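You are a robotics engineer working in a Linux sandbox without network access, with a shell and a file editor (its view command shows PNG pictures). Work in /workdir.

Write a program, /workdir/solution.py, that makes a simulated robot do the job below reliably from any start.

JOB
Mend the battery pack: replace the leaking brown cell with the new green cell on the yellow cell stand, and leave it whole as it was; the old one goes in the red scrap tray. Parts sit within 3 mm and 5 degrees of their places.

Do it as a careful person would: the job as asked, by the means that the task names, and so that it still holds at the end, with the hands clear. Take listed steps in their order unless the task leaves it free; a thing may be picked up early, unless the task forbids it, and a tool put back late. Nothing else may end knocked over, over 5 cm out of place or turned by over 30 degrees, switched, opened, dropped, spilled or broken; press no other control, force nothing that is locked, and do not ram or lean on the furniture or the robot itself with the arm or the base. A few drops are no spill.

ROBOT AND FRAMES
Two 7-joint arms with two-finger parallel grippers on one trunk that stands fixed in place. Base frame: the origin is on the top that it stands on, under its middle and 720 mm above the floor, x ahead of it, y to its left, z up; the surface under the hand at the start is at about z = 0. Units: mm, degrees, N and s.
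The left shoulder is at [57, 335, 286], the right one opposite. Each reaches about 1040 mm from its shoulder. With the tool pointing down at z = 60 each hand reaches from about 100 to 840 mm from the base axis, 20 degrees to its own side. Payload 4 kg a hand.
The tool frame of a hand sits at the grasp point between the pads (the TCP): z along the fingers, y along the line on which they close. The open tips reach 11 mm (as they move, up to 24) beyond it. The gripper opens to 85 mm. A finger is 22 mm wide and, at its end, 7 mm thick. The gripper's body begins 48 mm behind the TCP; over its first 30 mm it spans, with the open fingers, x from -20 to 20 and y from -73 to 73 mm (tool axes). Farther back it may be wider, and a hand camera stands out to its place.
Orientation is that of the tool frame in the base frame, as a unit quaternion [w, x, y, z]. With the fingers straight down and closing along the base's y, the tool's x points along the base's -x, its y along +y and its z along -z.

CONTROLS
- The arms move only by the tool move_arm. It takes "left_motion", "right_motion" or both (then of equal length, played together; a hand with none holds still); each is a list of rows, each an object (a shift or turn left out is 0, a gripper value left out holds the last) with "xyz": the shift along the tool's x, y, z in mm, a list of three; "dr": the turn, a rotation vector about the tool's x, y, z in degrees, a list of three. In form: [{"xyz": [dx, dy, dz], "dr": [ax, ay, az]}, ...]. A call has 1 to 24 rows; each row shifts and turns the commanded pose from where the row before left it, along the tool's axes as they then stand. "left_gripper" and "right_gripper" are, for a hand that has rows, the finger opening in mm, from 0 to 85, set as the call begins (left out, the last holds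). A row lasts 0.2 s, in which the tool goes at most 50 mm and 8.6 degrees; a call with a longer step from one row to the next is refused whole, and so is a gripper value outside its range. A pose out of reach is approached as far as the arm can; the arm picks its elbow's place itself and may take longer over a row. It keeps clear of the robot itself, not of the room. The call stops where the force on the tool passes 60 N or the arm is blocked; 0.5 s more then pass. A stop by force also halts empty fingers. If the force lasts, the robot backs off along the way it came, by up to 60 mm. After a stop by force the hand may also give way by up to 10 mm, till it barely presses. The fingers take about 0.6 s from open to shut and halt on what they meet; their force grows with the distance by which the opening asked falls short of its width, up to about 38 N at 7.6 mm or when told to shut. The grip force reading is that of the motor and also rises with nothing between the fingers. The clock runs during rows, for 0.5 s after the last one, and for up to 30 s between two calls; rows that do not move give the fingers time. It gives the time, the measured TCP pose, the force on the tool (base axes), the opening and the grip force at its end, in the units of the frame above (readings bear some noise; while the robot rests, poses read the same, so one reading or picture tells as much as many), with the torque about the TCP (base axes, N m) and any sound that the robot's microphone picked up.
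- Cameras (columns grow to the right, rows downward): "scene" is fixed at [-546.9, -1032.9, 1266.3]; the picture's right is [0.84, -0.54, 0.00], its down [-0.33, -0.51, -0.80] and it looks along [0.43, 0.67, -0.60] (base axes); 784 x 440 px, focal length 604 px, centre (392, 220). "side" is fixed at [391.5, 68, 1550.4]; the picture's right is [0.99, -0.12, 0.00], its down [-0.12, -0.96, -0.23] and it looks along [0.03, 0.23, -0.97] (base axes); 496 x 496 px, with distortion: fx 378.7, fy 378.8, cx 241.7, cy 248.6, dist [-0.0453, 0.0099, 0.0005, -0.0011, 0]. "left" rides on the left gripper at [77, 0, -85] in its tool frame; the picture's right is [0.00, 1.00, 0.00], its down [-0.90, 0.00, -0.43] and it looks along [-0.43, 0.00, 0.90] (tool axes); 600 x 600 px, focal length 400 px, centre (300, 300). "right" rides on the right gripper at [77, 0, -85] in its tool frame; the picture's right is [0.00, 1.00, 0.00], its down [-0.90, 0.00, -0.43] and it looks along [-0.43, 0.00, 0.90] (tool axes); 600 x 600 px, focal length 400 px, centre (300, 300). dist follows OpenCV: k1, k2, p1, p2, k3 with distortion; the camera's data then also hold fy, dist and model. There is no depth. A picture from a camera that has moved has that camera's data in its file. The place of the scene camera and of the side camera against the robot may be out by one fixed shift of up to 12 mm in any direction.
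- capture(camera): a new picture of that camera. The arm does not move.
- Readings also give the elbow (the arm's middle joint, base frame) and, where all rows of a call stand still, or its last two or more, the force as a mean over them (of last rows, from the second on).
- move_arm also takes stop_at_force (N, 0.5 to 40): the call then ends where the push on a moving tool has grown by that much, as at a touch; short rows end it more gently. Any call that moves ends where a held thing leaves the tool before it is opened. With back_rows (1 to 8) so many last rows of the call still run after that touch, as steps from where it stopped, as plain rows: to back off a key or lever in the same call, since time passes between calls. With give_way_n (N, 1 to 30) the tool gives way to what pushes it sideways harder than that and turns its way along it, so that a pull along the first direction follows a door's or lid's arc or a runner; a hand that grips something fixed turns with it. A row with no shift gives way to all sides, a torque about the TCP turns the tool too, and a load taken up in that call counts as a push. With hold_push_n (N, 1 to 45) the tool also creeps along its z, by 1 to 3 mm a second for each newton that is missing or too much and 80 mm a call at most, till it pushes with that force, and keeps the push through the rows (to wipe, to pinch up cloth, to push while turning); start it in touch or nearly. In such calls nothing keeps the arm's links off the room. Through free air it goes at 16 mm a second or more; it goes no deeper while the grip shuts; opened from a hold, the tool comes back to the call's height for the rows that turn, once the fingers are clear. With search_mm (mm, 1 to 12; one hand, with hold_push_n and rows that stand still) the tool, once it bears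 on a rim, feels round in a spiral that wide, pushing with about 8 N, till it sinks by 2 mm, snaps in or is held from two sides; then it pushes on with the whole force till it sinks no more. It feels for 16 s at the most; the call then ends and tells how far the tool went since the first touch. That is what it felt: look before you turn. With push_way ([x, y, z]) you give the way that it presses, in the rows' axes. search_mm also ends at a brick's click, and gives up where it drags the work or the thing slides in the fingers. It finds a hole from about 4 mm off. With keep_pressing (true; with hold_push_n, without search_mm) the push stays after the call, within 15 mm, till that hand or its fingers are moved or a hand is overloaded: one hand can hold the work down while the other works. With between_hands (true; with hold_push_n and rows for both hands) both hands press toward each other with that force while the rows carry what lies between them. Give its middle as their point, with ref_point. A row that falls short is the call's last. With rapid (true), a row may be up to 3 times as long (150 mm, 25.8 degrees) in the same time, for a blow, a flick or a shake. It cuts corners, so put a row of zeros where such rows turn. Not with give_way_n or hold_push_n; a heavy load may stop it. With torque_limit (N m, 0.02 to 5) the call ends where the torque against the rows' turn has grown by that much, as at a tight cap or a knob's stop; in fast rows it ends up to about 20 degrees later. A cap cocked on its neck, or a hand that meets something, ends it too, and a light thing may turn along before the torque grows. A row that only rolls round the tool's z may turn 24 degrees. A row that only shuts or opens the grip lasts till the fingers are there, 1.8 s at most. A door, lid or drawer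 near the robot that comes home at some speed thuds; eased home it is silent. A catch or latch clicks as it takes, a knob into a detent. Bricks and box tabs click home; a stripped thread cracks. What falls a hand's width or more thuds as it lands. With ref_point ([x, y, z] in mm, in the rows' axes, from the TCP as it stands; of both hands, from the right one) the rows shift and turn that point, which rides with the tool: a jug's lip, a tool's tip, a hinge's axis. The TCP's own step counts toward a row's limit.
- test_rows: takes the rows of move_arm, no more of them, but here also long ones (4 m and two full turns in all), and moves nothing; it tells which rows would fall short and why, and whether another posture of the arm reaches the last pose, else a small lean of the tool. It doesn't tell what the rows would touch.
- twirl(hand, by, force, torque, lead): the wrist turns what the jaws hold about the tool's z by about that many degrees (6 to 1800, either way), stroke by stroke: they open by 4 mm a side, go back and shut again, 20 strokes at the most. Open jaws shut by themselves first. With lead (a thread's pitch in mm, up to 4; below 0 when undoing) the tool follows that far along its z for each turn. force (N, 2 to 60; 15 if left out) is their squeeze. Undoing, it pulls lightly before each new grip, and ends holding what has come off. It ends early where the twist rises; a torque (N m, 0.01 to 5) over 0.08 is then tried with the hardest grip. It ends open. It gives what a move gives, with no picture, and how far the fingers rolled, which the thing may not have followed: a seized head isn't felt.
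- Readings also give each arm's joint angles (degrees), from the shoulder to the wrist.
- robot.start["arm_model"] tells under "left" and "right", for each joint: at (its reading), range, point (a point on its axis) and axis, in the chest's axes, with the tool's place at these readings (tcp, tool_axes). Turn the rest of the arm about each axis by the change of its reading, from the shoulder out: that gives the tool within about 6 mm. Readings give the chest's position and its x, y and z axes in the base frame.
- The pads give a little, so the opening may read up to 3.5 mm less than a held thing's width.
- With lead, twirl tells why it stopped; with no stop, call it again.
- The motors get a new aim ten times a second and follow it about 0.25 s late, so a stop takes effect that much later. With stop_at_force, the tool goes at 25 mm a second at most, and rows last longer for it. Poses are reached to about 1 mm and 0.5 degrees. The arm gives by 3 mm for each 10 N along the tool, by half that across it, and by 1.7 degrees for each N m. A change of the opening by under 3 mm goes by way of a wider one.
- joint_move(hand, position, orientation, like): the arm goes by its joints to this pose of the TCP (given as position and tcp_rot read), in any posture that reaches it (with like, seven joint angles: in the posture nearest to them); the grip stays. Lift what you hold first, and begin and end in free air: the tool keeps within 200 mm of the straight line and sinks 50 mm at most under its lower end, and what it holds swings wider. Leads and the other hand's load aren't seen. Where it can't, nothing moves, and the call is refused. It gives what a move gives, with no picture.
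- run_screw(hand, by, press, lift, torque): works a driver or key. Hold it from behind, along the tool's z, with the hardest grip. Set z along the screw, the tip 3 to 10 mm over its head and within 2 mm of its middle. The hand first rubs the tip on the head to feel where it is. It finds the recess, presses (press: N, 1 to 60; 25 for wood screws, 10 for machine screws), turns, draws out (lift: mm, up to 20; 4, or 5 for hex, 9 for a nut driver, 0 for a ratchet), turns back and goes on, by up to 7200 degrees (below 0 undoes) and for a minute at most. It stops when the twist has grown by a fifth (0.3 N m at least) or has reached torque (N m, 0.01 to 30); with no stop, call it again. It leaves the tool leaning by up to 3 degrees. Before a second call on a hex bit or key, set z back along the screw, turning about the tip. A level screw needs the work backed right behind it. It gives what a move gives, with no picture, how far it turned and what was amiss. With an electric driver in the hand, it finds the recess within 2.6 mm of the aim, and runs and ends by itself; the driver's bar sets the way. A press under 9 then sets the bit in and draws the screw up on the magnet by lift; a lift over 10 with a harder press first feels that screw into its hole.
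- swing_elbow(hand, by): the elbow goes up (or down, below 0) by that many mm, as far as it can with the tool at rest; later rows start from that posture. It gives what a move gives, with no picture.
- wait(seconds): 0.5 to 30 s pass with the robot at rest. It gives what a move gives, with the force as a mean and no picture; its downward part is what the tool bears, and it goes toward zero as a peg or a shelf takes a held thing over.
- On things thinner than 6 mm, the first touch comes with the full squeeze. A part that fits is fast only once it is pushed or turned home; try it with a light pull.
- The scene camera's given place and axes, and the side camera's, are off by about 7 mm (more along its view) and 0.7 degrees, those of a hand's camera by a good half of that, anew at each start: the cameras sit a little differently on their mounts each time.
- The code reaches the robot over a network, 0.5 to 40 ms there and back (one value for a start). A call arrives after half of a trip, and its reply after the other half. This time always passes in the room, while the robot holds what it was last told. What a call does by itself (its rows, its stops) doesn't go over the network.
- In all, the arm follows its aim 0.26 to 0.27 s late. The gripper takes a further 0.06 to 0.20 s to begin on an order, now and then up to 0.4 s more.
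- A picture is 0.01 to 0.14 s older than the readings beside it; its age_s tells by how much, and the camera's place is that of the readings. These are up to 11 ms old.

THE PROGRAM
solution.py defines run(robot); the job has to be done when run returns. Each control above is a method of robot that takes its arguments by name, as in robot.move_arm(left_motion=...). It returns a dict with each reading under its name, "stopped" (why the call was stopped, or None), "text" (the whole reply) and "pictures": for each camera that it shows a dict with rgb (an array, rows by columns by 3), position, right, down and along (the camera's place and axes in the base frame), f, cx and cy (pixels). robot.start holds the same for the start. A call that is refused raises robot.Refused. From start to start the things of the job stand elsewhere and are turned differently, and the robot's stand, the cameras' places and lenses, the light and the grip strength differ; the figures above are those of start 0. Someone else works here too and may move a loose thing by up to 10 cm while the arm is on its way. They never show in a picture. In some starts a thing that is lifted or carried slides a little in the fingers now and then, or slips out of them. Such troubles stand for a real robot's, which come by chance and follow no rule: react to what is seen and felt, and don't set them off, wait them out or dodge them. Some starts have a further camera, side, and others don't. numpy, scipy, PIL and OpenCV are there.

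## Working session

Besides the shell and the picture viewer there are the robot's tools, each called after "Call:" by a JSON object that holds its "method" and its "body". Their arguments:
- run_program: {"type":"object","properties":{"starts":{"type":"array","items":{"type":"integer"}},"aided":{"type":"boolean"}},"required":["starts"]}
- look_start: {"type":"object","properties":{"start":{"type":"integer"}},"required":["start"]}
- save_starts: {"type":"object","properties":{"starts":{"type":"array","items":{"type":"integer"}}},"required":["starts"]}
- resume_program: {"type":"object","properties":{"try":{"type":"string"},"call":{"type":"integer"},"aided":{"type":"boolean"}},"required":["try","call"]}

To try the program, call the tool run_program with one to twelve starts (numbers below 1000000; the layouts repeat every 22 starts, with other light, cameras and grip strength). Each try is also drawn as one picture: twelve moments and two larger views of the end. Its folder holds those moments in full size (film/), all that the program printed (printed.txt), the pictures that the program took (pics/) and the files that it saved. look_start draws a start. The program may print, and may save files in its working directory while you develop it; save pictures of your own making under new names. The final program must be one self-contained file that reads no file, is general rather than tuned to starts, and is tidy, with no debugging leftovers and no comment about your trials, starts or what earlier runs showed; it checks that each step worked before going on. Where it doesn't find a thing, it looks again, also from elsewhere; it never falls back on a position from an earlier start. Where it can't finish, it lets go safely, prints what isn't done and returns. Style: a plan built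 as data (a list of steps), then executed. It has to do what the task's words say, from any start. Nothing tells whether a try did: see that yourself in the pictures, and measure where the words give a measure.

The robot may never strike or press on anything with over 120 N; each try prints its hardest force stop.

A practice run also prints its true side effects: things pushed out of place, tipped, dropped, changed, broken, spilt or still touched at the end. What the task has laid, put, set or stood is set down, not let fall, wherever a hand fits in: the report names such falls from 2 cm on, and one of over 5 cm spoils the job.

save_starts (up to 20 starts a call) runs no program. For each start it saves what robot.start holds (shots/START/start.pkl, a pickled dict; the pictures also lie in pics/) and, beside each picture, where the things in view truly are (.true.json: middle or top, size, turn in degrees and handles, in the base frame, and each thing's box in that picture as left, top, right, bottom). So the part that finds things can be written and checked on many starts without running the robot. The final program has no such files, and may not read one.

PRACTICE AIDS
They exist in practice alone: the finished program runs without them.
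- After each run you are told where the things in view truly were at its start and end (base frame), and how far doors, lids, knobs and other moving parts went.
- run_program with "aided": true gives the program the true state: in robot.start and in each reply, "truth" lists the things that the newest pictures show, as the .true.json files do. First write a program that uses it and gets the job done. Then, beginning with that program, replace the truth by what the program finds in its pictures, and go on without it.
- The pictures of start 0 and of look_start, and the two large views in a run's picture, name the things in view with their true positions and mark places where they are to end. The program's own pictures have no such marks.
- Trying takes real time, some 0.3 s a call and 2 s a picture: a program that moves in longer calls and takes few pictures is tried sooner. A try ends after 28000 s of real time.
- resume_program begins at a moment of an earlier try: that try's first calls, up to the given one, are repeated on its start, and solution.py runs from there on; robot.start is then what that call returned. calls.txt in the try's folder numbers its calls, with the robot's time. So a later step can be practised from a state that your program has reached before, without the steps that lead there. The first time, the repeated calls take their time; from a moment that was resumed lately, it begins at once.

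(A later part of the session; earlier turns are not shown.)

```bash
cd /workdir && sed -n 1,470p src/p5*
```

```text
# ---------------------------------------------------------------- grasps and places

HOVER = 45
OVER_PACK = 92
WITHIN_REACH = (240, -80, 0)
MEETING_POINTS = lattice((220, -240, 150), (340, 120, 220), 120)


def hung(yaw, lean=0.0, roll=0.0):
    """Fingers down, the camera towards the yaw; the hand leans that way by lean, and to its left by roll."""
    return turn(z=yaw + 180) @ turn(y=-lean) @ turn(x=roll) @ FINGERS_DOWN


def pinch(lean, floor, middle):
    """A leaning tool whose finger tips stay above floor, and whose pads cross the z axis at the height middle."""
    tips = floor + 11 * abs(np.sin(np.radians(lean)))
    return shift(z=middle) @ hung(0, lean) @ shift(z=(middle - tips) / np.cos(np.radians(lean)) - 24)


def approaches(tools, distance):
    """Paths that come down to the tool poses as steeply as the plane between the fingers allows."""
    across = tools[:, :3, 1]
    back, paths = (0, 0, 1) - across * across[:, 2:], np.stack([tools, tools], 1)
    paths[:, 0, :3, 3] += distance * back / norm(back, axis=1, keepdims=True)
    return paths


def stands(pose):
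    return bool(pose[2, 2] > 0.5)


@dataclass
class Grasp:
    cost: float
    width: float
    tools: np.ndarray   # poses of the tool, which all hold the thing alike


def grasps(thing, pose):
    """Ways to take the thing at that pose."""
    if not stands(pose):
        return list(grasps_of_fallen(thing, pose))
    if thing.name == 'cover':
        ways = [(abs(lean) / 5 + abs(x) / (5 if thing.fitted else 2.5) + 3 * higher, 42, [flat(x, 0, yaw, higher) @ pinch(lean, 33, 48)])
                for yaw in (0, 180) for lean in (0, -12, 12, -24, 24, -36) for x in (0, -20, 20, -36, 36)
                for higher in (0, 8)[:2 - thing.fitted]]
    elif thing.name == 'board':
        ways = [(abs(lean) / 2 + cost, width, [turn(z=yaw + spun) @ pinch(lean, 3.5, 10)])
                for cost, width, yaw in ((0, 16, 0), (30, 26, 90)) for spun in (0, 180) for lean in (0, -12, 12, 24)]
    else:
        ways = [(abs(lean) / 5, 18, turned(pinch(lean, 39 - abs(lean) / 6, 55), 180 if thing.fitted else 20))
                for lean in (0, -13, 13, -25, 25)]    # leaning more, the pads would catch the next cell too
    return [Grasp(cost, width, pose @ np.array(tools)) for cost, width, tools in ways]


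def grasps_of_fallen(thing, pose):
    for cost, point, line, width, depth in thing.grips:
        line = pose[:3, :3] @ line
        if abs(line[2]) < 0.75:
            for yaw, lean in itertools.product((0, 180), (0, -20, 20, -35, 35, -45, 45, -55, 55)):
                tool = frame_at(place(pose, [point])[0], line) @ turn(z=yaw) @ pinch(lean, -depth, 0)
                yield Grasp(cost + abs(lean) / 8, width, tool[None] @ shift(z=24 - tip_reach(width)))


def takeovers(thing, hold, width):
    """Poses, in the frame of the tool that holds the thing, in which the other tool can take it by its top; with costs."""
    giver, taker = hand_spheres(opening(width)), hand_spheres(opening(thing.width))
    for grasp in grasps(thing, UPRIGHT):
        for tool in hold @ grasp.tools:
            centres = place(np.array([tool, tool @ shift(z=-HOVER)]), taker[:, :3])
            room = (balls(giver[:, :3], giver[:, 3])(centres) - taker[:, 3]).min()
            if room > 4 and tool[2, 2] > -0.58 and grasp.width == thing.width:
                yield tool, grasp.cost + max(15 - room, 0) + 30 * max(-tool[2, 2], 0)


def nose_presses(pack):
    """Poses of a shut hand whose tips just touch the nose of the pack, with their costs."""
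    poses, costs = [], []
    for yaw, lean, roll in itertools.product(range(-80, 81, 20), (20, 32, 44, 56), range(0, 360, 30)):
        tool = hung(yaw, lean) @ turn(z=roll)
        corners = place(tool, lattice((-11, -7, 24), (11, 7, 24)))
        lowest = corners[corners[:, 2] < corners[:, 2].min() + 1].mean(0)
        poses.append(pack.pose @ NOSE_TOP @ shift(*-lowest) @ tool)
        costs.append(lean ** 2 / 200 + abs(yaw) / 20)
    return np.array(poses), np.array(costs)


def clear_shifts(thing, surroundings):
    """Level shifts that bring the thing into the open without running into anything, each with its cost."""
    points, ends = place(thing.pose, thing.points(12)), place(thing.pose, thing.ends)
    heading = np.degrees(np.arctan2(*(ends[1] - ends[0])[1::-1]))
    lengths = np.arange(0, 201, 4)
    for slant in range(0, 360, 30):
        shifts = lengths[:, None] * turn(z=heading + slant)[:3, 0]
        rooms = np.array([solid(points + shifts[:, None]).min(1) for solid in surroundings])
        clear = np.cumprod((rooms > rooms[:, :1].clip(None, 0) - 1.4).all(0)) > 0
        costs = (45 - rooms.min(0)).clip(0) + lengths / 10 + norm(points.mean(0) + shifts - WITHIN_REACH, axis=1) / 8
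        for shortest, longest in ((24, 70), (70, 130), (130, 200)):
            able = np.flatnonzero(clear & (lengths >= shortest) & (lengths <= longest))
            if len(able):
                yield shifts[able[costs[able].argmin()]], costs[able].min() + 15 * (slant % 90 > 0)


def pushes(thing, by):
    """Paths of a shut hand that give the thing this shift, each with its cost."""
    middle, way, spheres = thing.middle(thing.pose), by / norm(by), hand_spheres(0)
    for yaw, lean, roll in itertools.product(range(0, 360, 45), (0, -20, 20, -40), (0, -20, 20)):
        tools = np.tile(hung(np.degrees(np.arctan2(way[1], way[0])) + yaw, lean, roll), (40, 1, 1))
        tips = place(tools[0], lattice((-11, -7, 24), (11, 7, 24)))
        tools[:, :3, 3] = (*middle[:2] - tips.mean(0)[:2], max(middle[2] - 12, 3) - tips[:, 2].min())
        tools[:, :3, 3] -= np.arange(160, 0, -4)[:, None] * way
        room = (nearest(thing.solids(), place(tools, spheres[:, :3])) - spheres[:, 3]).min(1)
        line = [shift(*(by + 5 * way) * share) @ tools[max((room < 3).argmax() - 1, 0)] for share in np.linspace(0, 1, 4)]
        yield [above(line[0], HOVER), *line, above(line[-1], HOVER)], 10 * (yaw % 90 > 0)


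@dataclass
class Places:
    """Poses to one of which a thing is to go, what each costs, and from how high it is lowered."""
    poses: np.ndarray
    costs: np.ndarray = 0.0
    rise: float = HOVER

    def paths(self, hold):
        return descents(self.poses @ inv(hold), self.rise)


def tray_places(tray):
    """Places for a cell on the floor of the tray, the flatter the cheaper."""
    poses, costs = [], []
    for yaw, x, side in itertools.product((0, 20, 40, 140, 160, 180, 200, 220, 320, 340), (0, -9, 9), (0, 180)):
        spot = tray.pose @ flat(x, 0, yaw, TRAY_FLOOR)
        for tilt in (90, 80, 70, 62):
            poses.append(spot @ shift(x=-CELL_LENGTH / 2) @ turn(y=tilt) @ shift(x=-9) @ turn(z=side))
            costs.append((90 - tilt) / 3 + abs(x) / 4 + 6 * abs(np.sin(np.radians(yaw))))
        poses.append(spot @ turn(z=side / 2))
        costs.append(50 + abs(x) / 4)
    return Places(np.array(poses), np.array(costs))


def seat_places(pack, thing):
    poses = [pack.pose @ thing.seat @ turn(z=yaw) for yaw in ((0, 180) if thing.is_cell else (0,))]
    return Places(np.array(poses), rise=OVER_PACK - thing.seat[2, 3])


# ---------------------------------------------------------------- the bench

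BEYOND_BENCH = [box(UPRIGHT, (-500, -900, 0), (900, -500, 70)), box(UPRIGHT, (-500, -900, 0), (900, -590, 200)),
                box(UPRIGHT, (-500, 500, 0), (900, 900, 200)), box(UPRIGHT, (-900, -900, 0), (-180, 900, 900))]
ANY_THING = box(UPRIGHT, (*BENCH[0], 0), (*BENCH[1], 110))
ANY_LEAFLET = box(UPRIGHT, (280, -250, 0), (600, 470, 280))
LOOKOUTS = [    # x, y, yaw
    (190, 70, 180), (220, -160, 180), (230, 190, 90), (130, -60, 100), (330, -220, 0), (250, -400, 0), (560, -300, 0)]
RESTS = {'left': (380, 640, 400), 'right': (380, -430, 380)}
ON_TABLE = np.array([20, 20, 0, 0, 0, 20.0])
NEAR_TABLE = np.array([20, 20, 3, 0, 0, 20.0])
PERCHED = np.array([20, 20, 20, 15, 15, 15.0])
ON_PACK = np.array([5, 5, 3, 2, 2, 5.0])
IN_SEAT = np.array([1, 1, 1, 0, 0, 0.0])
MOUNT_SLACK = np.array([3, 3, 5, 0.3, 0.3, 0.3])
LOOSE_PARTS = ('cover', 'board', 'new cell')
GRID = 5


class Bench:
    """The two hands and what is known of the things before them."""

    def __init__(self, robot):
        self.things = make_things()
        self.pack = self.things['pack']
        self.ignored = None     # a thing that does not count as an obstacle for now
        self.left, self.right = Hand(robot, 'left', self.obstacles), Hand(robot, 'right', self.obstacles)
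        self.left.other, self.right.other = self.right, self.left
        self.fixtures = TRUNK + [self.left.arm.column, self.right.arm.column]
        self.grid = np.dstack(np.meshgrid(*[np.arange(a, b, GRID) for a, b in zip(*BENCH)], 0.0, indexing='ij'))
        self.bare = np.zeros(self.grid.shape[:2], bool)
        self.set_fitted(self.things['cover'], True)

    def set_fitted(self, thing, fitted):
        thing.fitted, thing.pose = fitted, None
        dress(self.pack, self.things['cover'], self.things['board'])

    def pose_of(self, thing):
        return self.pack.pose @ thing.seat if thing.fitted else thing.pose

    def has_seat(self, thing):
        return thing.seat is not None and self.pack.pose is not None

    def holder_of(self, thing):
        return next((hand for hand in (self.left, self.right) if hand.load is thing), None)

    def lost(self):
        return [thing for thing in self.things.values()
                if thing.pose is None and not thing.fitted and not self.holder_of(thing)]

    def others(self, thing):
        """All other things whose places are known."""
        return [other for other in self.things.values() if other is not thing and other.pose is not None]

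    def surroundings(self, thing):
        return [solid for other in self.others(thing) for solid in other.solids()] + BEYOND_BENCH

    def obstacles(self):
        """The things that are known, and all the room that a lost one may take up."""
        lost = self.lost()
        return self.surroundings(self.ignored) + [ANY_THING] * bool(lost) + [ANY_LEAFLET] * (self.things['leaflet'] in lost)

    @contextlib.contextmanager
    def ignoring(self, thing):
        self.ignored = thing
        try:
            yield
        finally:
            self.ignored = None

    def rest(self, hand):
        if norm(hand.pose[:3, 3] - RESTS[hand.side]) > 20:
            poses = np.array([shift(*RESTS[hand.side]) @ hung(yaw) for yaw in range(0, 360, 30)])
            hand.approach(poses[:, None], 0, hand.gap, 'its resting place')

    # ---- finding things

    @staticmethod
    def match(thing, view, pose):
        """The thing on the table near that pose; a camera that is not calibrated may see it too high or too low."""
        match = fit([view], thing.patches, pose, shift(*pose[:3, 3]), ON_TABLE if view.calibrated else NEAR_TABLE)
        match.pose[2, 3] = pose[2, 3]
        return match

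    def matches_on_pack(self, thing, view):
        """The part in its seat, or caught above it."""
        if not self.has_seat(thing) or (thing.is_cell and self.things['old cell'].fitted):
            return []
        seat = self.pack.pose @ thing.seat
        if thing.is_cell:
            return [fit([view], patches[-1:], seat, seat, IN_SEAT, reaches=(8, 4, 3)) for patches in thing.looks]
        caught = [fit([view], thing.patches, pose, pose, ON_PACK) for pose in (above(seat, z) for z in (0, 10, 25, 40))]
        return [fit([view], thing.patches, seat, seat, IN_SEAT, reaches=(8, 4, 3)), *caught]

    @staticmethod
    def matches_perched(thing, view, usable):
        """A part that has come to rest on something, at any height and tilt. Its outline says little about its roll."""
        def fits(poses):
            return [fit([view], thing.patches, pose, shift(*thing.middle(pose)), PERCHED, reaches=(24, 16, 8, 4, 3))
                    for pose in poses]

        matches = fits(view.guesses(thing, usable, perched=True))
        for _ in range(2 if matches and not thing.is_cell else 0):
            pose, middle = max(matches, key=lambda match: match.merit).pose, shift(*thing.middle(UPRIGHT))
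            matches += fits(pose @ middle @ turn(x=roll) @ inv(middle) for roll in range(0, 360, 30))
        return [match for match in matches
                if match.share > (0.7 if thing.is_cell else 0.55) and thing.is_perched(match.pose)]

    @staticmethod
    def matches_in_depth(thing, view):
        """A part that lies near where it was last seen, at the height and tilt on which both pictures agree."""
        for twin in thing.twins(thing.pose):
            pose = fit([view, thing.view], thing.patches, twin, shift(*twin[:3, 3]), PERCHED / 4).pose
            match = fit([view], thing.patches, pose, pose, 0, reaches=(3,))
            if match.share > 0.55 and thing.bottom(pose) > -4:
                yield match

    def usable(self, thing, view):
        """The pixels in which to look for the thing: the bench, but for the trunk and other things of its colour."""
        colour = thing.colours[0]
        alike = [place(other.pose, other.points(20)) for other in self.others(thing) if colour in other.colours]
        bench = view.paint([lattice((*BENCH[0], 0), (*BENCH[1], 0), 30)])
        return view.free & bench & ~view.paint(alike + TRUNK_PIECES * (colour == 'dark'))

    def search(self, thing, view, least=0):
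        """The best match of the thing, where it should be or else elsewhere, that has at least so many points."""
        def best():
            return max((match for match in matches if match.share > 0.45 and match.count >= max(least, thing.least)),
                       default=None, key=lambda match: match.merit * thing.odds(match.pose))

        def settled():
            return best() and best().share > 0.8

        believed = thing.pose if thing.width else thing.last_pose
        matches = [] if believed is None else [self.match(thing, view, believed)]
        matches += [match for match in self.matches_on_pack(thing, view) if match.share > 0.6]
        if not settled():
            usable = self.usable(thing, view)
            matches += [self.match(thing, view, pose) for pose in view.guesses(thing, usable)]
            if thing.width and view.calibrated and not settled():
                matches += self.matches_perched(thing, view, usable)
                if believed is not None and thing.view not in (None, view):
                    matches += self.matches_in_depth(thing, view)
        return best()

    def sight(self, thing, view, least=0):
        """Brings what is known of the thing up to date. Tells whether the picture shows it."""
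        match = self.search(thing, view, least)
        if match:
            thing.pose, thing.last_pose, thing.view = match.pose, match.pose, view
            if self.has_seat(thing) and thing.offset(match.pose, self.pack.pose @ thing.seat) < 4.5:
                self.set_fitted(thing, True)
        return bool(match)

    def refind(self, thing, view):
        if not self.sight(thing, view, 30):
            thing.pose = None
            raise Trouble(f'the {thing.name} is not where it was')

    def views_of(self, point, distance, yaw, aside=0.0, leans=(0, -12, -25)):
        """Tool poses that show the point in the upper half of the picture, with their costs."""
        poses, costs = [], []
        for swivel, lean, roll, more in itertools.product((0, -20, 20, -45, 45), leans, (0, -15, 15), (1, 1.25)):
            tool = hung(yaw + swivel, lean, roll)
            seen = place(tool @ self.right.mount, [np.multiply((aside, -0.15, 1), distance * more)])[0]
            poses.append(shift(*(point - seen)) @ tool)
            costs.append(abs(swivel) / 5 + abs(lean + 12) / 6 + abs(roll) / 3 + (more - 1) * 30)
        return np.array(poses), np.array(costs)

    def close_up(self, thing, distance=190, yaw=None, aside=0.0):
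        points = place(thing.pose, thing.points(20))
        yaw = yaw_of(self.right.pose) if yaw is None else yaw
        return self.right.look_at(points, *self.views_of(points.mean(0), distance, yaw, aside))

    def overview(self, x, y, yaw, distance):
        poses, costs = self.views_of((x, y, 0), distance, yaw)
        view = self.right.look_at(lattice((x - 100, y - 100, 0), (x + 100, y + 100, 0), 50), poses, costs)
        self.bare |= view.read(view.maps['table'] * view.free, view.project(self.grid)) > 0.5
        return view

    def lookouts(self):
        """Pictures in which to look for lost things: of the places where they last were, then of the whole bench."""
        for thing in self.lost():
            if thing.last_pose is not None:
                yield self.overview(*thing.last_pose[:2, 3], yaw_of(self.right.pose), 350)
        for x, y, yaw in LOOKOUTS:
            yield self.overview(x, y, yaw, 500)

    def survey(self, least=2):
        """Finds all that is lost, with at least so many pictures."""
        self.rest(self.left)
        for count, view in enumerate(self.lookouts(), 1):
            for thing in self.lost():
                self.sight(thing, view)
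            if count >= least and not self.lost():
                return
        if [thing.name for thing in self.lost()] != ['stand']:
            raise Trouble('not found: ' + ', '.join(thing.name for thing in self.lost()))
        del self.things['stand']

    def calibrate(self):
        """Finds how the right camera sits on its hand, from pictures of the pack taken all round."""
        pack, hand, views = self.pack, self.right, []
        bearing = np.degrees(np.arctan2(*(pack.pose[:2, 3] - hand.arm.shoulder[:2])[::-1]))
        for distance, yaw, aside in ((260, 90, -0.3), (260, 90, 0.3), (190, 15, 0), (240, -60, 0.3), (240, -60, -0.3)):
            believed = pack.pose
            views.append(self.close_up(pack, distance, bearing + yaw, aside))
            self.refind(pack, views[-1])
            if len(views) > 1 and apart(believed, pack.pose)[0] > 25:
                raise Trouble('the pack has been moved')
        match = fit(views, pack.patches, pack.pose, pack.pose, ON_TABLE, MOUNT_SLACK, (32, 20, 12, 6, 4, 3))
        if match.share < 0.7:
            raise Trouble('the pictures of the pack do not agree')
        pack.pose = pack.last_pose = match.pose
        hand.mount, hand.calibrated = hand.mount @ match.mount, True
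        for thing in self.things.values():
            if thing.view and thing is not pack:
                thing.view.pose, thing.view.calibrated = thing.view.tool @ hand.mount, True
                self.sight(thing, thing.view)

    def check_pack(self, hand):
        """Sees with this hand that the pack is still in its place, which also calibrates the hand's camera roughly."""
        pack, view = self.pack, hand.look()
        seen = self.search(pack, view)
        if not seen or max(np.divide(apart(seen.pose, pack.pose), (5 if hand.calibrated else 15, 4))) > 1:
            pack.pose = None
            raise Trouble('the pack is not where it was')
        if not hand.calibrated:
            view.pose = shift(*(pack.pose - seen.pose)[:3, 3]) @ view.pose
            fit([view], pack.patches, pack.pose, pack.pose, 0, MOUNT_SLACK * (1, 1, 1, 0.2, 0.2, 0.2), (24, 12, 6, 3))
            hand.mount, hand.calibrated = inv(view.tool) @ view.pose, True

    def inspect(self, name):
        """Sees from close by how a loose part lies, and which way its top faces."""
        thing, hand = self.things[name], self.right

        def facing(cameras):
            """How squarely the cameras face the top, and the underside."""
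            poses = np.array([thing.pose, thing.pose @ thing.flip])
            sights = cameras[..., None, :3, 3] - place(poses, thing.mark).mean(1)
            return (sights * poses[:, :3, 2]).sum(-1) / norm(sights, axis=-1)

        def hidden(cameras):
            """What share of the thing lies behind other things."""
            points = place(thing.pose, thing.points(70))
            sights = cameras[:, None, :3, 3] - points
            lines = points + np.arange(12, 150, 12)[:, None, None, None] * sights / norm(sights, axis=-1, keepdims=True)
            return (nearest(self.surroundings(thing) + self.fixtures, lines) < 0).any(0).mean(1)

        for _ in range(2):
            points = place(thing.pose, thing.points(20))
            distance = 190 if thing.is_cell else 230
            choices = [self.views_of(points.mean(0), distance, yaw, leans=(-12, 10, 25)) for yaw in range(0, 360, 90)]
            poses, costs = (np.concatenate(column) for column in zip(*choices))
            costs += 200 * (0.5 - facing(poses @ hand.mount).max(1)).clip(0) + 200 * hidden(poses @ hand.mount)
            view = hand.look_at(points, poses, costs)
            self.refind(thing, view)
            if thing.fitted:
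                return
            if facing(view.pose).max() > 0.3:
                pose = self.match(thing, view, thing.pose @ (UPRIGHT, thing.flip)[facing(view.pose).argmax()]).pose
                if view.share_of('not ' + thing.colours[0], place(pose, thing.mark)) < 0.5:
                    pose = self.match(thing, view, pose @ thing.flip).pose
                thing.pose = thing.last_pose = pose
                return

    def check_seat(self, thing):
        """Sees that the part is in its seat. If it is not, it counts as loose or as lost from now on."""
        view = self.close_up(self.pack, 210)
        self.set_fitted(thing, True)
        self.sight(self.pack, view)
        self.set_fitted(thing, False)
        self.sight(thing, view)
        if not thing.fitted:
            raise Trouble(f'the {thing.name} is not in its seat')

    def greenness(self):
        """Looks into the open pack. Tells for each well how much more green than brown the rim of its cell is."""
        view = self.close_up(self.pack, 190, yaw_of(self.pack.pose) + 180)
        self.refind(self.pack, view)
        rims = [place(self.pack.pose @ well, drum(8.4, 64.5)) for well in WELLS]
        return np.array([view.share_of('green', rim) - view.share_of('brown', rim) for rim in rims])

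    def spot_old_cell(self):
        greenness = self.greenness()
        if np.sort(greenness)[0] > np.sort(greenness)[1] - 0.3:
            raise Trouble('no single cell looks brown')
        self.things['old cell'].seat = self.things['new cell'].seat = WELLS[greenness.argmin()]

    def check_cells(self):
        if self.greenness().min() < 0.2:
            raise Trouble('a well holds no green cell')

    def free_places(self, thing, near):
        """Places on bare table from which the right hand can take the thing again; roomy and near ones are cheap.

        A part that cannot be stood up at once may be laid where a leaning hand can get at it.
        """
        spots = self.grid[::5, ::5][(self.bare & (self.grid[..., 0] < 400))[::5, ::5]]
        around = cv2.distanceTransform(np.pad(self.bare, 1).astype(np.uint8), cv2.DIST_L2, 5)[1:-1, 1:-1] * GRID
        found = []
        for rest, lean, extra in [(UPRIGHT, 0, 0), (thing.laid(near), 45, 80)][:1 + (thing.is_cell or not stands(near))]:
            poses = np.array([shift(*spot) @ pose for spot in spots for pose in turned(rest, 30)])
            points = place(poses, thing.points(25))
            cells = ((points[..., :2] - BENCH[0]) / GRID).round().astype(int).clip(0, np.array(around.shape) - 1)
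            room = np.minimum(around[cells[..., 0], cells[..., 1]], nearest(self.obstacles() + self.fixtures, points)).min(1)
            costs = extra + (min(70, 30 + points[..., 2].max()) - room).clip(0) / 2
            costs += 4 * exposure(poses[:, :3, 3]) + norm(poses[:, :2, 3] - near[:2, 3], axis=1) / 25
            for other in self.others(thing):
                if other.name in LOOSE_PARTS and not stands(other.pose):
                    costs += (200 - nearest(other.solids(), points).min(1)).clip(0) / 2
            cheapest = np.array([number for number in np.argsort(costs) if room[number] > 20][:240], int)
            tools = np.concatenate([grasp.tools for grasp in grasps(thing, rest)])
            tools = [tool for tool in tools if abs(np.degrees(np.arcsin(tool[:3, 2] @ (-1, 0, 0))) - lean) < 1
                     and abs(tool[1, 1]) > 0.999 and (lean or norm(tool[:2, 3]) < 1)]
            ease = np.full(len(cheapest), -np.inf)
            for tool in tools:
                ease = np.maximum(ease, self.right.ease(descents(poses[cheapest] @ inv(rest) @ tool, HOVER), opening(thing.width)))
            found += [(poses[number], costs[number] + (60 - score) / 2)
                      for number, score in zip(cheapest, ease) if np.isfinite(score)]
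        if not found:
            raise Trouble(f'there is no free place for the {thing.name}')
        return Places(*(np.array(column) for column in zip(*found)))
```

```bash
cd /workdir && sed -n 471,940p src/p5*
```

```text
# ---------------------------------------------------------------- the job

NUDGES = [(0, 0, 0), (0, 0, 0), (1.7, 0, 0), (-1.7, 0, 0), (0, 1.7, 0), (0, -1.7, 0)]    # in the frame of the pack


class Job(Bench):
    """The steps. Each goes by the state that it finds, so it can be tried again after any trouble."""

    def prospect(self, thing, hold, width, places):
        """How well the thing, held so, goes to the best of the places; without places, into the left hand."""
        if places is None:
            return -min((cost for _, cost in takeovers(thing, hold, width)), default=np.inf)
        return max(self.right.options(places.paths(hold), places.costs, opening(width))[0], default=-np.inf)

    def plan_grasp(self, thing, places, rise):
        """The grasp with the best prospect, as a tool pose, a width and a posture above it."""
        pose, best = self.pose_of(thing), (-np.inf, None)
        for grasp in grasps(thing, pose):
            score, number, posture = self.right.best(approaches(grasp.tools, rise), grasp.cost, opening(grasp.width))
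            if score + (60 - np.min(places.costs) if places else 0) > best[0]:
                tool = grasp.tools[number]
                score += self.prospect(thing, held_as(thing, inv(tool) @ pose), grasp.width, places)
                best = max(best, (score, tool, grasp.width, posture), key=lambda item: item[0])
        if best[1] is None:
            raise NoGrasp(f'no grasp takes the {thing.name} to its place')
        return best[1:]

    def take(self, thing, places):
        """Grasps the thing so that it can go to one of the places. Tells how far it has to be lifted to be clear."""
        hand = self.right
        for _ in range(4):
            believed = self.pose_of(thing)
            rise = max(HOVER, OVER_PACK - thing.bottom(believed)) if self.on_pack(thing) else HOVER
            tool, width, posture = self.plan_grasp(thing, places, rise)
            hand.fingers(opening(width))
            hand.travel(posture)
            self.refind(self.pack if thing.fitted else thing, hand.look())
            pose = self.pose_of(thing)
            if thing.is_cell and not thing.fitted and stands(inv(believed) @ pose):
                pose = pose @ turn(z=-yaw_of(inv(believed) @ pose))
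            poised, tool = approaches(pose @ inv(believed) @ tool[None], rise)[0]
            if max(apart(hand.pose, poised)) < 8:
                hand.line(poised)
                hand.grasp(thing, pose, tool, width)
                return rise
        raise Trouble(f'the {thing.name} does not stay in its place')

    def has_caught(self, rise):
        """Pulls lightly at the cover in the fingers. If that brings the weight of the whole pack, it is left on."""
        hand, cover, start = self.right, self.right.load, self.right.aim
        if cover.name != 'cover' or cover.offset(hand.pose @ hand.hold, self.pack.pose @ cover.seat) > 15:
            return False
        hand.line(above(start, 5), 1)
        self.set_fitted(cover, hand.weight() > 2)
        if cover.fitted:
            hand.feel(above(start, -2), 1)
            hand.release()
            hand.line(above(start, rise))
        return cover.fitted

    def pick(self, thing, places):
        rise = self.take(thing, places)
        if self.has_caught(rise):
            raise Trouble('the cover has caught on the pack')
        self.set_fitted(thing, False)
        self.right.lift(rise)

    def hand_over(self):
        """The left hand takes the right one's load by its top. The two lean alike, each to its own side."""
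        left, right, thing = self.left, self.right, self.right.load
        gap, meetings = opening(thing.width), []
        for tool, cost in takeovers(thing, right.hold, right.width):
            between = frame_at(tool[:3, 3] / 2, (0, 0, 1) - tool[:3, 2], (0, 0, -1) - tool[:3, 2])
            for point, yaw in itertools.product(MEETING_POINTS, (-30, 0, 30)):
                pose = shift(*point) @ turn(z=yaw) @ inv(between)
                meetings.append((pose, [pose @ tool @ shift(z=-HOVER), pose @ tool], cost + 4 * exposure(point)))
        if not meetings:
            raise Trouble(f'the left hand cannot get at the {thing.name}')
        offers, paths, costs = (np.array(column) for column in zip(*meetings))
        offers = np.stack([offers, offers @ shift(z=-HOVER)], 1)
        self.rest(left)
        left.fingers(gap)
        number = right.approach(offers, costs - left.ease(paths, gap), opening(right.width), 'the left hand')
        path = right.pose @ inv(offers[number, 0]) @ paths[number]
        if right.has_slid():
            raise Trouble(f'the {thing.name} has slid in the fingers')
        left.approach(path[None], 0, gap, f'the {thing.name}')
        left.grasp(thing, right.pose @ right.hold, path[1], thing.width)
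        right.release()
        right.line(right.aim @ shift(z=-HOVER), 4)

    def put(self, hand, places, container=None):
        """Sets the load down at the best of the places, which may be in a container."""
        thing = hand.load
        goal = places.poses[hand.approach(places.paths(hand.hold), places.costs, opening(hand.width), 'a free place')]
        view = hand.look()
        if container:
            believed = container.pose
            self.refind(container, view)
            if max(apart(believed, container.pose)) > 6:
                raise Trouble(f'the {container.name} has been moved')
            goal = container.pose @ inv(believed) @ goal
        down = goal @ inv(hand.hold)
        hand.line(above(down, HOVER))
        if not hand.feel(above(down, 10), 4) and not hand.feel(above(down, -22), 1.5):
            raise Trouble(f'the {thing.name} did not touch down')
        if hand.pose[2, 3] > down[2, 3] + 12:
            raise Trouble(f'the {thing.name} touched something too early')
        hand.release()
        thing.pose = goal
        hand.line(above(hand.aim, HOVER))

    def set_down(self, hand):
        """Sets the load down on a free place; the left hand does that if the right one holds it the wrong way up."""
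        thing, pose = hand.load, hand.pose @ hand.hold
        if hand is self.right and not (thing.is_cell or stands(pose)) and any(takeovers(thing, hand.hold, hand.width)):
            self.hand_over()
            hand, pose = self.left, shift(*self.left.pose[:3, 3])
        places = self.free_places(thing, pose)
        with contextlib.suppress(NoWay):
            self.rest(hand.other)
        self.put(hand, places)
        self.rest(self.left)

    def access(self, thing, pose, ignored=None):
        """How easily the right hand would get at the thing in that pose."""
        ways, ease = grasps(thing, pose), -100
        with self.ignoring(ignored):
            for width in {grasp.width for grasp in ways}:
                tools = np.concatenate([grasp.tools for grasp in ways if grasp.width == width])
                ease = max(ease, *self.right.ease(approaches(tools, HOVER), opening(width)))
        return ease

    def push_clear(self, thing):
        """Pushes a loose part to where the fingers can get at it, and finds it again."""
        ways = []
        for by, cost in () if thing.fitted else clear_shifts(thing, self.surroundings(thing) + self.fixtures):
            cost -= self.access(thing, shift(*by) @ thing.pose, thing)
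            ways += [(path, cost + more) for path, more in pushes(thing, by)]
        if not ways:
            raise NoGrasp(f'the {thing.name} cannot be pushed')
        paths, costs = (np.array(column) for column in zip(*ways))
        with self.ignoring(thing):
            ease = {hand: hand.ease(paths, 0) - costs for hand in (self.right, self.left)}
        hand = max(ease, key=lambda hand: ease[hand].max())
        if ease[hand].max() == -np.inf:
            raise NoGrasp(f'no hand gets behind the {thing.name}')
        self.rest(hand.other)
        hand.fingers(0)
        _, start, *_, end, _ = paths[hand.approach(paths[:, :2], -ease[hand], 0, f'the {thing.name}')]
        if hand.feel(start, 4, 5):
            raise Trouble(f'the fingers met something on their way to the {thing.name}')
        hand.feel(end, 4, 6)
        thing.pose, thing.last_pose = None, hand.pose @ inv(start) @ thing.pose
        self.take_stock()

    def carry_clear(self, thing):
        """Carries a part to a free place, by way of the left hand if it has to be turned over and that can be done."""
        pose = self.pose_of(thing)
        if not thing.is_cell and not stands(pose):
            with contextlib.suppress(NoGrasp):
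                self.pick(thing, None)
        if not self.right.load:
            self.pick(thing, self.free_places(thing, pose))
        self.set_down(self.right)

    def in_the_way(self, thing):
        """The thing itself, and then the loose parts that keep the hand from it."""
        yield thing
        pose = self.pose_of(thing)
        for other in self.others(thing):
            if other.name in LOOSE_PARTS and self.access(thing, pose, other) > self.access(thing, pose) + 10:
                yield other

    def bring_out(self, thing):
        """Moves a part into the open, or else one that is in its way. Carrying goes before pushing."""
        for move in (self.carry_clear, self.push_clear):
            for part in self.in_the_way(thing):
                with contextlib.suppress(NoGrasp):
                    return move(part)
        raise Trouble(f'the {thing.name} is hemmed in')

    def fetch(self, thing, places):
        """Picks the thing up for one of the places. If no grasp will do that, it is brought out for the next try."""
        try:
            self.pick(thing, places)
        except NoGrasp:
            self.bring_out(thing)
            raise

    def free_hands(self, keeping=None):
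        for hand in (self.left, self.right):
            if hand.load not in (None, keeping):
                self.set_down(hand)

    def set_upright(self, thing):
        for _ in range(5):
            self.inspect(thing.name)
            if stands(self.pose_of(thing)):
                return
            self.bring_out(thing)
        raise Trouble(f'the {thing.name} does not stand')

    def on_pack(self, thing):
        points = place(inv(self.pack.pose) @ self.pose_of(thing), thing.points(10))
        return (np.abs(points[:, :2]) < (75, 35)).all(1).any()

    def in_tray(self, cell):
        middle = place(inv(self.things['tray'].pose) @ cell.pose, [(0, 0, CELL_LENGTH / 2)])[0]
        return abs(middle[0]) < 50 and abs(middle[1]) < 35

    def plan_opening(self):
        """Which hand pulls the cover and which holds the nose down, each with its pose and posture."""
        cover = self.things['cover']
        ways = grasps(cover, self.pose_of(cover))
        pulls, pull_costs = np.array([grasp.tools[0] for grasp in ways]), np.array([grasp.cost for grasp in ways])
        presses, press_costs = nose_presses(self.pack)
        rise, gap = OVER_PACK - cover.seat[2, 3], opening(cover.width)
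        lifted = box(self.pose_of(cover), (-73, -21, 0), (73, 21, 63 + rise))
        best = (-np.inf, None, None)
        for puller, holder, crossing in ((self.left, self.right, 0), (self.right, self.left, 25)):
            pulling = puller.options(descents(pulls, rise), pull_costs + crossing, gap, alone=True)
            scores, numbers, postures = holder.options(descents(above(presses, 8), 20), press_costs, 0, alone=True)
            if not len(scores):
                continue
            low = holder.arm.follow(postures, presses[numbers])[0]
            centres, radii = holder.arm.spheres(np.vstack([postures, low]), 0)
            centres = np.hstack(np.split(centres, 2))
            radii = np.tile(radii, 2)
            cover_room = (lifted(centres) - radii).min(1)
            scores = np.where(cover_room > 3, scores + 2 * cover_room.clip(0, 12), -np.inf)
            kept = np.argsort(-scores)[:300]
            for score, number, posture in zip(*pulling):
                if score + scores.max() + 37 <= best[0]:
                    break
                q = puller.arm.follow([posture] * 2, descents(pulls[[number]], rise)[0])[0]
                spheres, sizes = puller.arm.spheres(q, gap)
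                solid = balls(spheres.reshape(-1, 3), np.tile(sizes + sizes.clip(0, 50) / 5, 2))
                room = (solid(centres[kept]) - radii).min(1)
                totals = np.where(room > 5, score + scores[kept] + 1.5 * room.clip(0, 25), -np.inf)
                if totals.max() > best[0]:
                    choice = kept[totals.argmax()]
                    best = (totals.max(), (puller, pulls[number], posture),
                            (holder, presses[numbers[choice]], postures[choice]))
        if best[1] is None:
            raise Trouble('the hands cannot both get at the pack')
        return best[1:]

    def pull_cover(self):
        cover = self.things['cover']
        self.rest(self.left)
        self.refind(self.pack, self.close_up(self.pack))
        (puller, pull, pull_posture), (holder, press, press_posture) = self.plan_opening()
        puller.fingers(opening(cover.width))
        holder.fingers(0)
        postures = {puller: pull_posture, holder: press_posture}
        try:
            for hand in (self.right, self.left):
                hand.travel(postures[hand])
        except NoWay:
            self.rest(self.right)
            for hand in (self.left, self.right):
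                hand.travel(postures[hand])
        self.check_pack(puller)
        puller.grasp(cover, self.pose_of(cover), pull, cover.width)
        try:
            if not holder.feel(above(press, -8), 2, 5) or holder.pose[2, 3] > press[2, 3] + 5:
                raise Trouble('the holding hand missed the nose')
            holder.rows(STILL * 3, hold_push_n=15, push_way=(-holder.pose[2, :3]).tolist(), keep_pressing=True)
            if puller.feel(above(pull, 12), 1, 30) or puller.weight() > 2.5:
                puller.straight(pull, 1)
                raise Trouble('the cover does not come off')
            self.set_fitted(cover, False)
            puller.lift(OVER_PACK - cover.bottom(puller.aim @ puller.hold))
        finally:
            holder.straight(above(holder.aim, 28), 4)

    def lower_into_seat(self, thing, seat):
        """Feels the load down to this pose. Where it catches, it is tried again a little to the side.

        The cover catches with an end wall on the board, and so has to go towards the end that bears.
        """
        hand, lift, along = self.right, 0, 0
        force, slack = (7, 18) if thing.is_cell else (TOUCH, 5)

        def height():
            return (hand.pose @ hand.hold - seat)[2, 3]

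        for nudge in NUDGES:
            goal = shift(*self.pack.pose[:3, :3] @ ((along, 0, 0) if along else nudge)) @ seat @ inv(hand.hold)
            hand.line(above(goal, height() + lift), 2)
            if not hand.feel(above(goal, -6), 2, force):
                break
            if 'snap' in hand.reply['text'] or height() < slack:
                return
            slid = not thing.is_cell and hand.has_slid()
            if height() < slack:
                return
            if slid:
                raise Trouble(f'the {thing.name} has slid in the fingers')
            if thing.name == 'cover':
                end, middle = place(inv(self.pack.pose), [hand.bearing(), (hand.pose @ hand.hold)[:3, 3]])[:, 0]
                along = middle + end / 55
            lift = 5
        hand.sure_hold = False
        raise Trouble(f'the {thing.name} does not find its seat')

    # ---- the steps of the plan

    def get_ready(self):
        for hand in (self.left, self.right):
            hand.fingers(85)
            hand.line(above(hand.aim, max(0, 380 - hand.aim[2, 3])), 25)

    def set_aside(self, name):
        thing = self.things[name]
        if name == 'cover' and thing.fitted:
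            self.pull_cover()
        self.free_hands()
        for _ in range(4):
            if not self.on_pack(thing):
                return
            self.bring_out(thing)
        raise Trouble(f'the {name} is still on the pack')

    def scrap_old_cell(self):
        cell, tray = self.things['old cell'], self.things['tray']
        self.free_hands(cell)
        if not self.right.load and (cell.fitted or not self.in_tray(cell)):
            self.fetch(cell, tray_places(tray))
        if self.right.load:
            self.put(self.right, tray_places(tray), tray)
        view = self.close_up(tray)
        self.refind(tray, view)
        if view.share_of('brown', place(tray.pose, lattice((-48, -33, 12), (48, 33, 12), 2))) < 0.03:
            cell.pose = None
            raise Trouble('the old cell is not in the tray')

    def fit_in(self, name):
        thing, pack, hand = self.things[name], self.pack, self.right
        if name == 'cover' and not self.things['board'].fitted:
            self.fit_in('board')
        self.free_hands(thing)
        holder = self.holder_of(thing)

        def best_side():
            return hand.best(seat_places(pack, thing).paths(hand.hold), 0, opening(hand.width))[1]

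        if holder and not (holder is hand and hand.sure_hold and stands(hand.pose @ hand.hold) and best_side() is not None):
            self.set_down(holder)
        if not hand.load and not thing.fitted:
            self.set_upright(thing)
        if thing.fitted:
            return
        if not hand.load:
            self.fetch(thing, seat_places(pack, thing))
        side = best_side()
        if side is None:
            raise Trouble(f'the {name} cannot be brought to its seat')
        hover = seat_places(pack, thing).paths(hand.hold)[side, 0]
        offsets = np.array(list(itertools.product((-30, 0, 30, 60), (-90, -70, -50, 50, 70, 90), (10, 40))))
        poses = np.array([shift(*(turn(z=yaw_of(hover))[:3, :3] @ offset)) @ hover for offset in offsets])
        self.refind(pack, hand.look_at(place(pack.pose, pack.points(15)), poses, norm(offsets, axis=1) / 8))
        places = seat_places(pack, thing)
        hand.approach(places.paths(hand.hold)[[side]], 0, opening(hand.width), f'the seat of the {name}')
        self.lower_into_seat(thing, places.poses[side])
        hand.release()
        hand.line(above(hand.aim, HOVER))
        self.check_seat(thing)

    def secure_cover(self):
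        """Presses the cover home; a light pull must then bring the weight of the whole pack."""
        cover, hand = self.things['cover'], self.right
        if not cover.fitted:
            self.fit_in('cover')
        rise = self.take(cover, seat_places(self.pack, cover))
        hand.feel(above(hand.aim, -8), 1, 10)
        if not self.has_caught(rise):
            hand.lift(rise)
            raise Trouble('the cover has not caught')

    def withdraw(self):
        self.rest(self.left)
        self.rest(self.right)

    # ---- after trouble

    def take_stock(self):
        """Frees the hands, sees whether the pack has been pushed, and finds what has been lost."""
        for hand in (self.left, self.right):
            hand.shunned += [hand.goal] * (hand.goal is not None)
            if hand.load and hand.load.fitted:
                hand.release()
        for hand in (self.left, self.right, self.left):
            hand.back_off(200)
        if not self.left.load:
            self.rest(self.left)
        if not self.right.load and self.pack.pose is not None:
            self.sight(self.pack, self.overview(*self.pack.pose[:2, 3], yaw_of(self.right.pose), 300))
        if self.lost():
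            self.survey(1)

    def recover(self):
        """Takes stock. A cover that has come down on the pack is taken off, as it may have unseated the board."""
        self.take_stock()
        cover, board = self.things['cover'], self.things['board']
        if board.fitted and cover.pose is not None and self.on_pack(cover):
            self.inspect('cover')
            if not cover.fitted:
                self.set_aside('cover')
        if board.fitted and cover.pose is not None:
            self.check_seat(board)

    def let_go(self):
        """Sets down what is still held, and takes the hands away."""
        for hand in (self.left, self.right):
            if hand.load:
                try:
                    self.put(hand, self.free_places(hand.load, hand.pose @ hand.hold))
                except Trouble:
                    hand.straight(above(hand.aim, -hand.aim[2, 3]), 4, stop_at_force=TOUCH)
                    hand.release()
            hand.back_off(200)
        self.withdraw()


PLAN = [
    ('raise the hands', Job.get_ready),
    ('find the things on the bench', Job.survey),
    ('calibrate the hand camera', Job.calibrate),
    ('look at the new cell', Job.inspect, 'new cell'),
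    ('take the cover off', Job.set_aside, 'cover'),
    ('take the contact board off', Job.set_aside, 'board'),
    ('find the leaking cell', Job.spot_old_cell),
    ('put the leaking cell in the scrap tray', Job.scrap_old_cell),
    ('fit the new cell', Job.fit_in, 'new cell'),
    ('see that the pack holds five green cells', Job.check_cells),
    ('fit the contact board', Job.fit_in, 'board'),
    ('fit the cover', Job.fit_in, 'cover'),
    ('press the cover home and try it', Job.secure_cover),
    ('take the hands away', Job.withdraw),
]


def attempt(job, title, step, *arguments, tries=8):
    """Does one step, again and again if need be. Tells whether it worked."""
    job.left.shunned, job.right.shunned = [], []
    for tried in range(tries):
        try:
            if tried:
                job.recover()
            step(job, *arguments)
            return True
        except Exception as trouble:    # whatever it is, the hands must not be left in the midst of things
            print(f'{title}: {trouble}')
    return False


def run(robot):
    job = Job(robot)
    for number, step in enumerate(PLAN):
        if not attempt(job, *step):
            attempt(job, 'let go', Job.let_go, tries=1)
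            print('Not done: ' + '; '.join(title for title, *_ in PLAN[number:]))
            return
    print('The pack is mended.')
```

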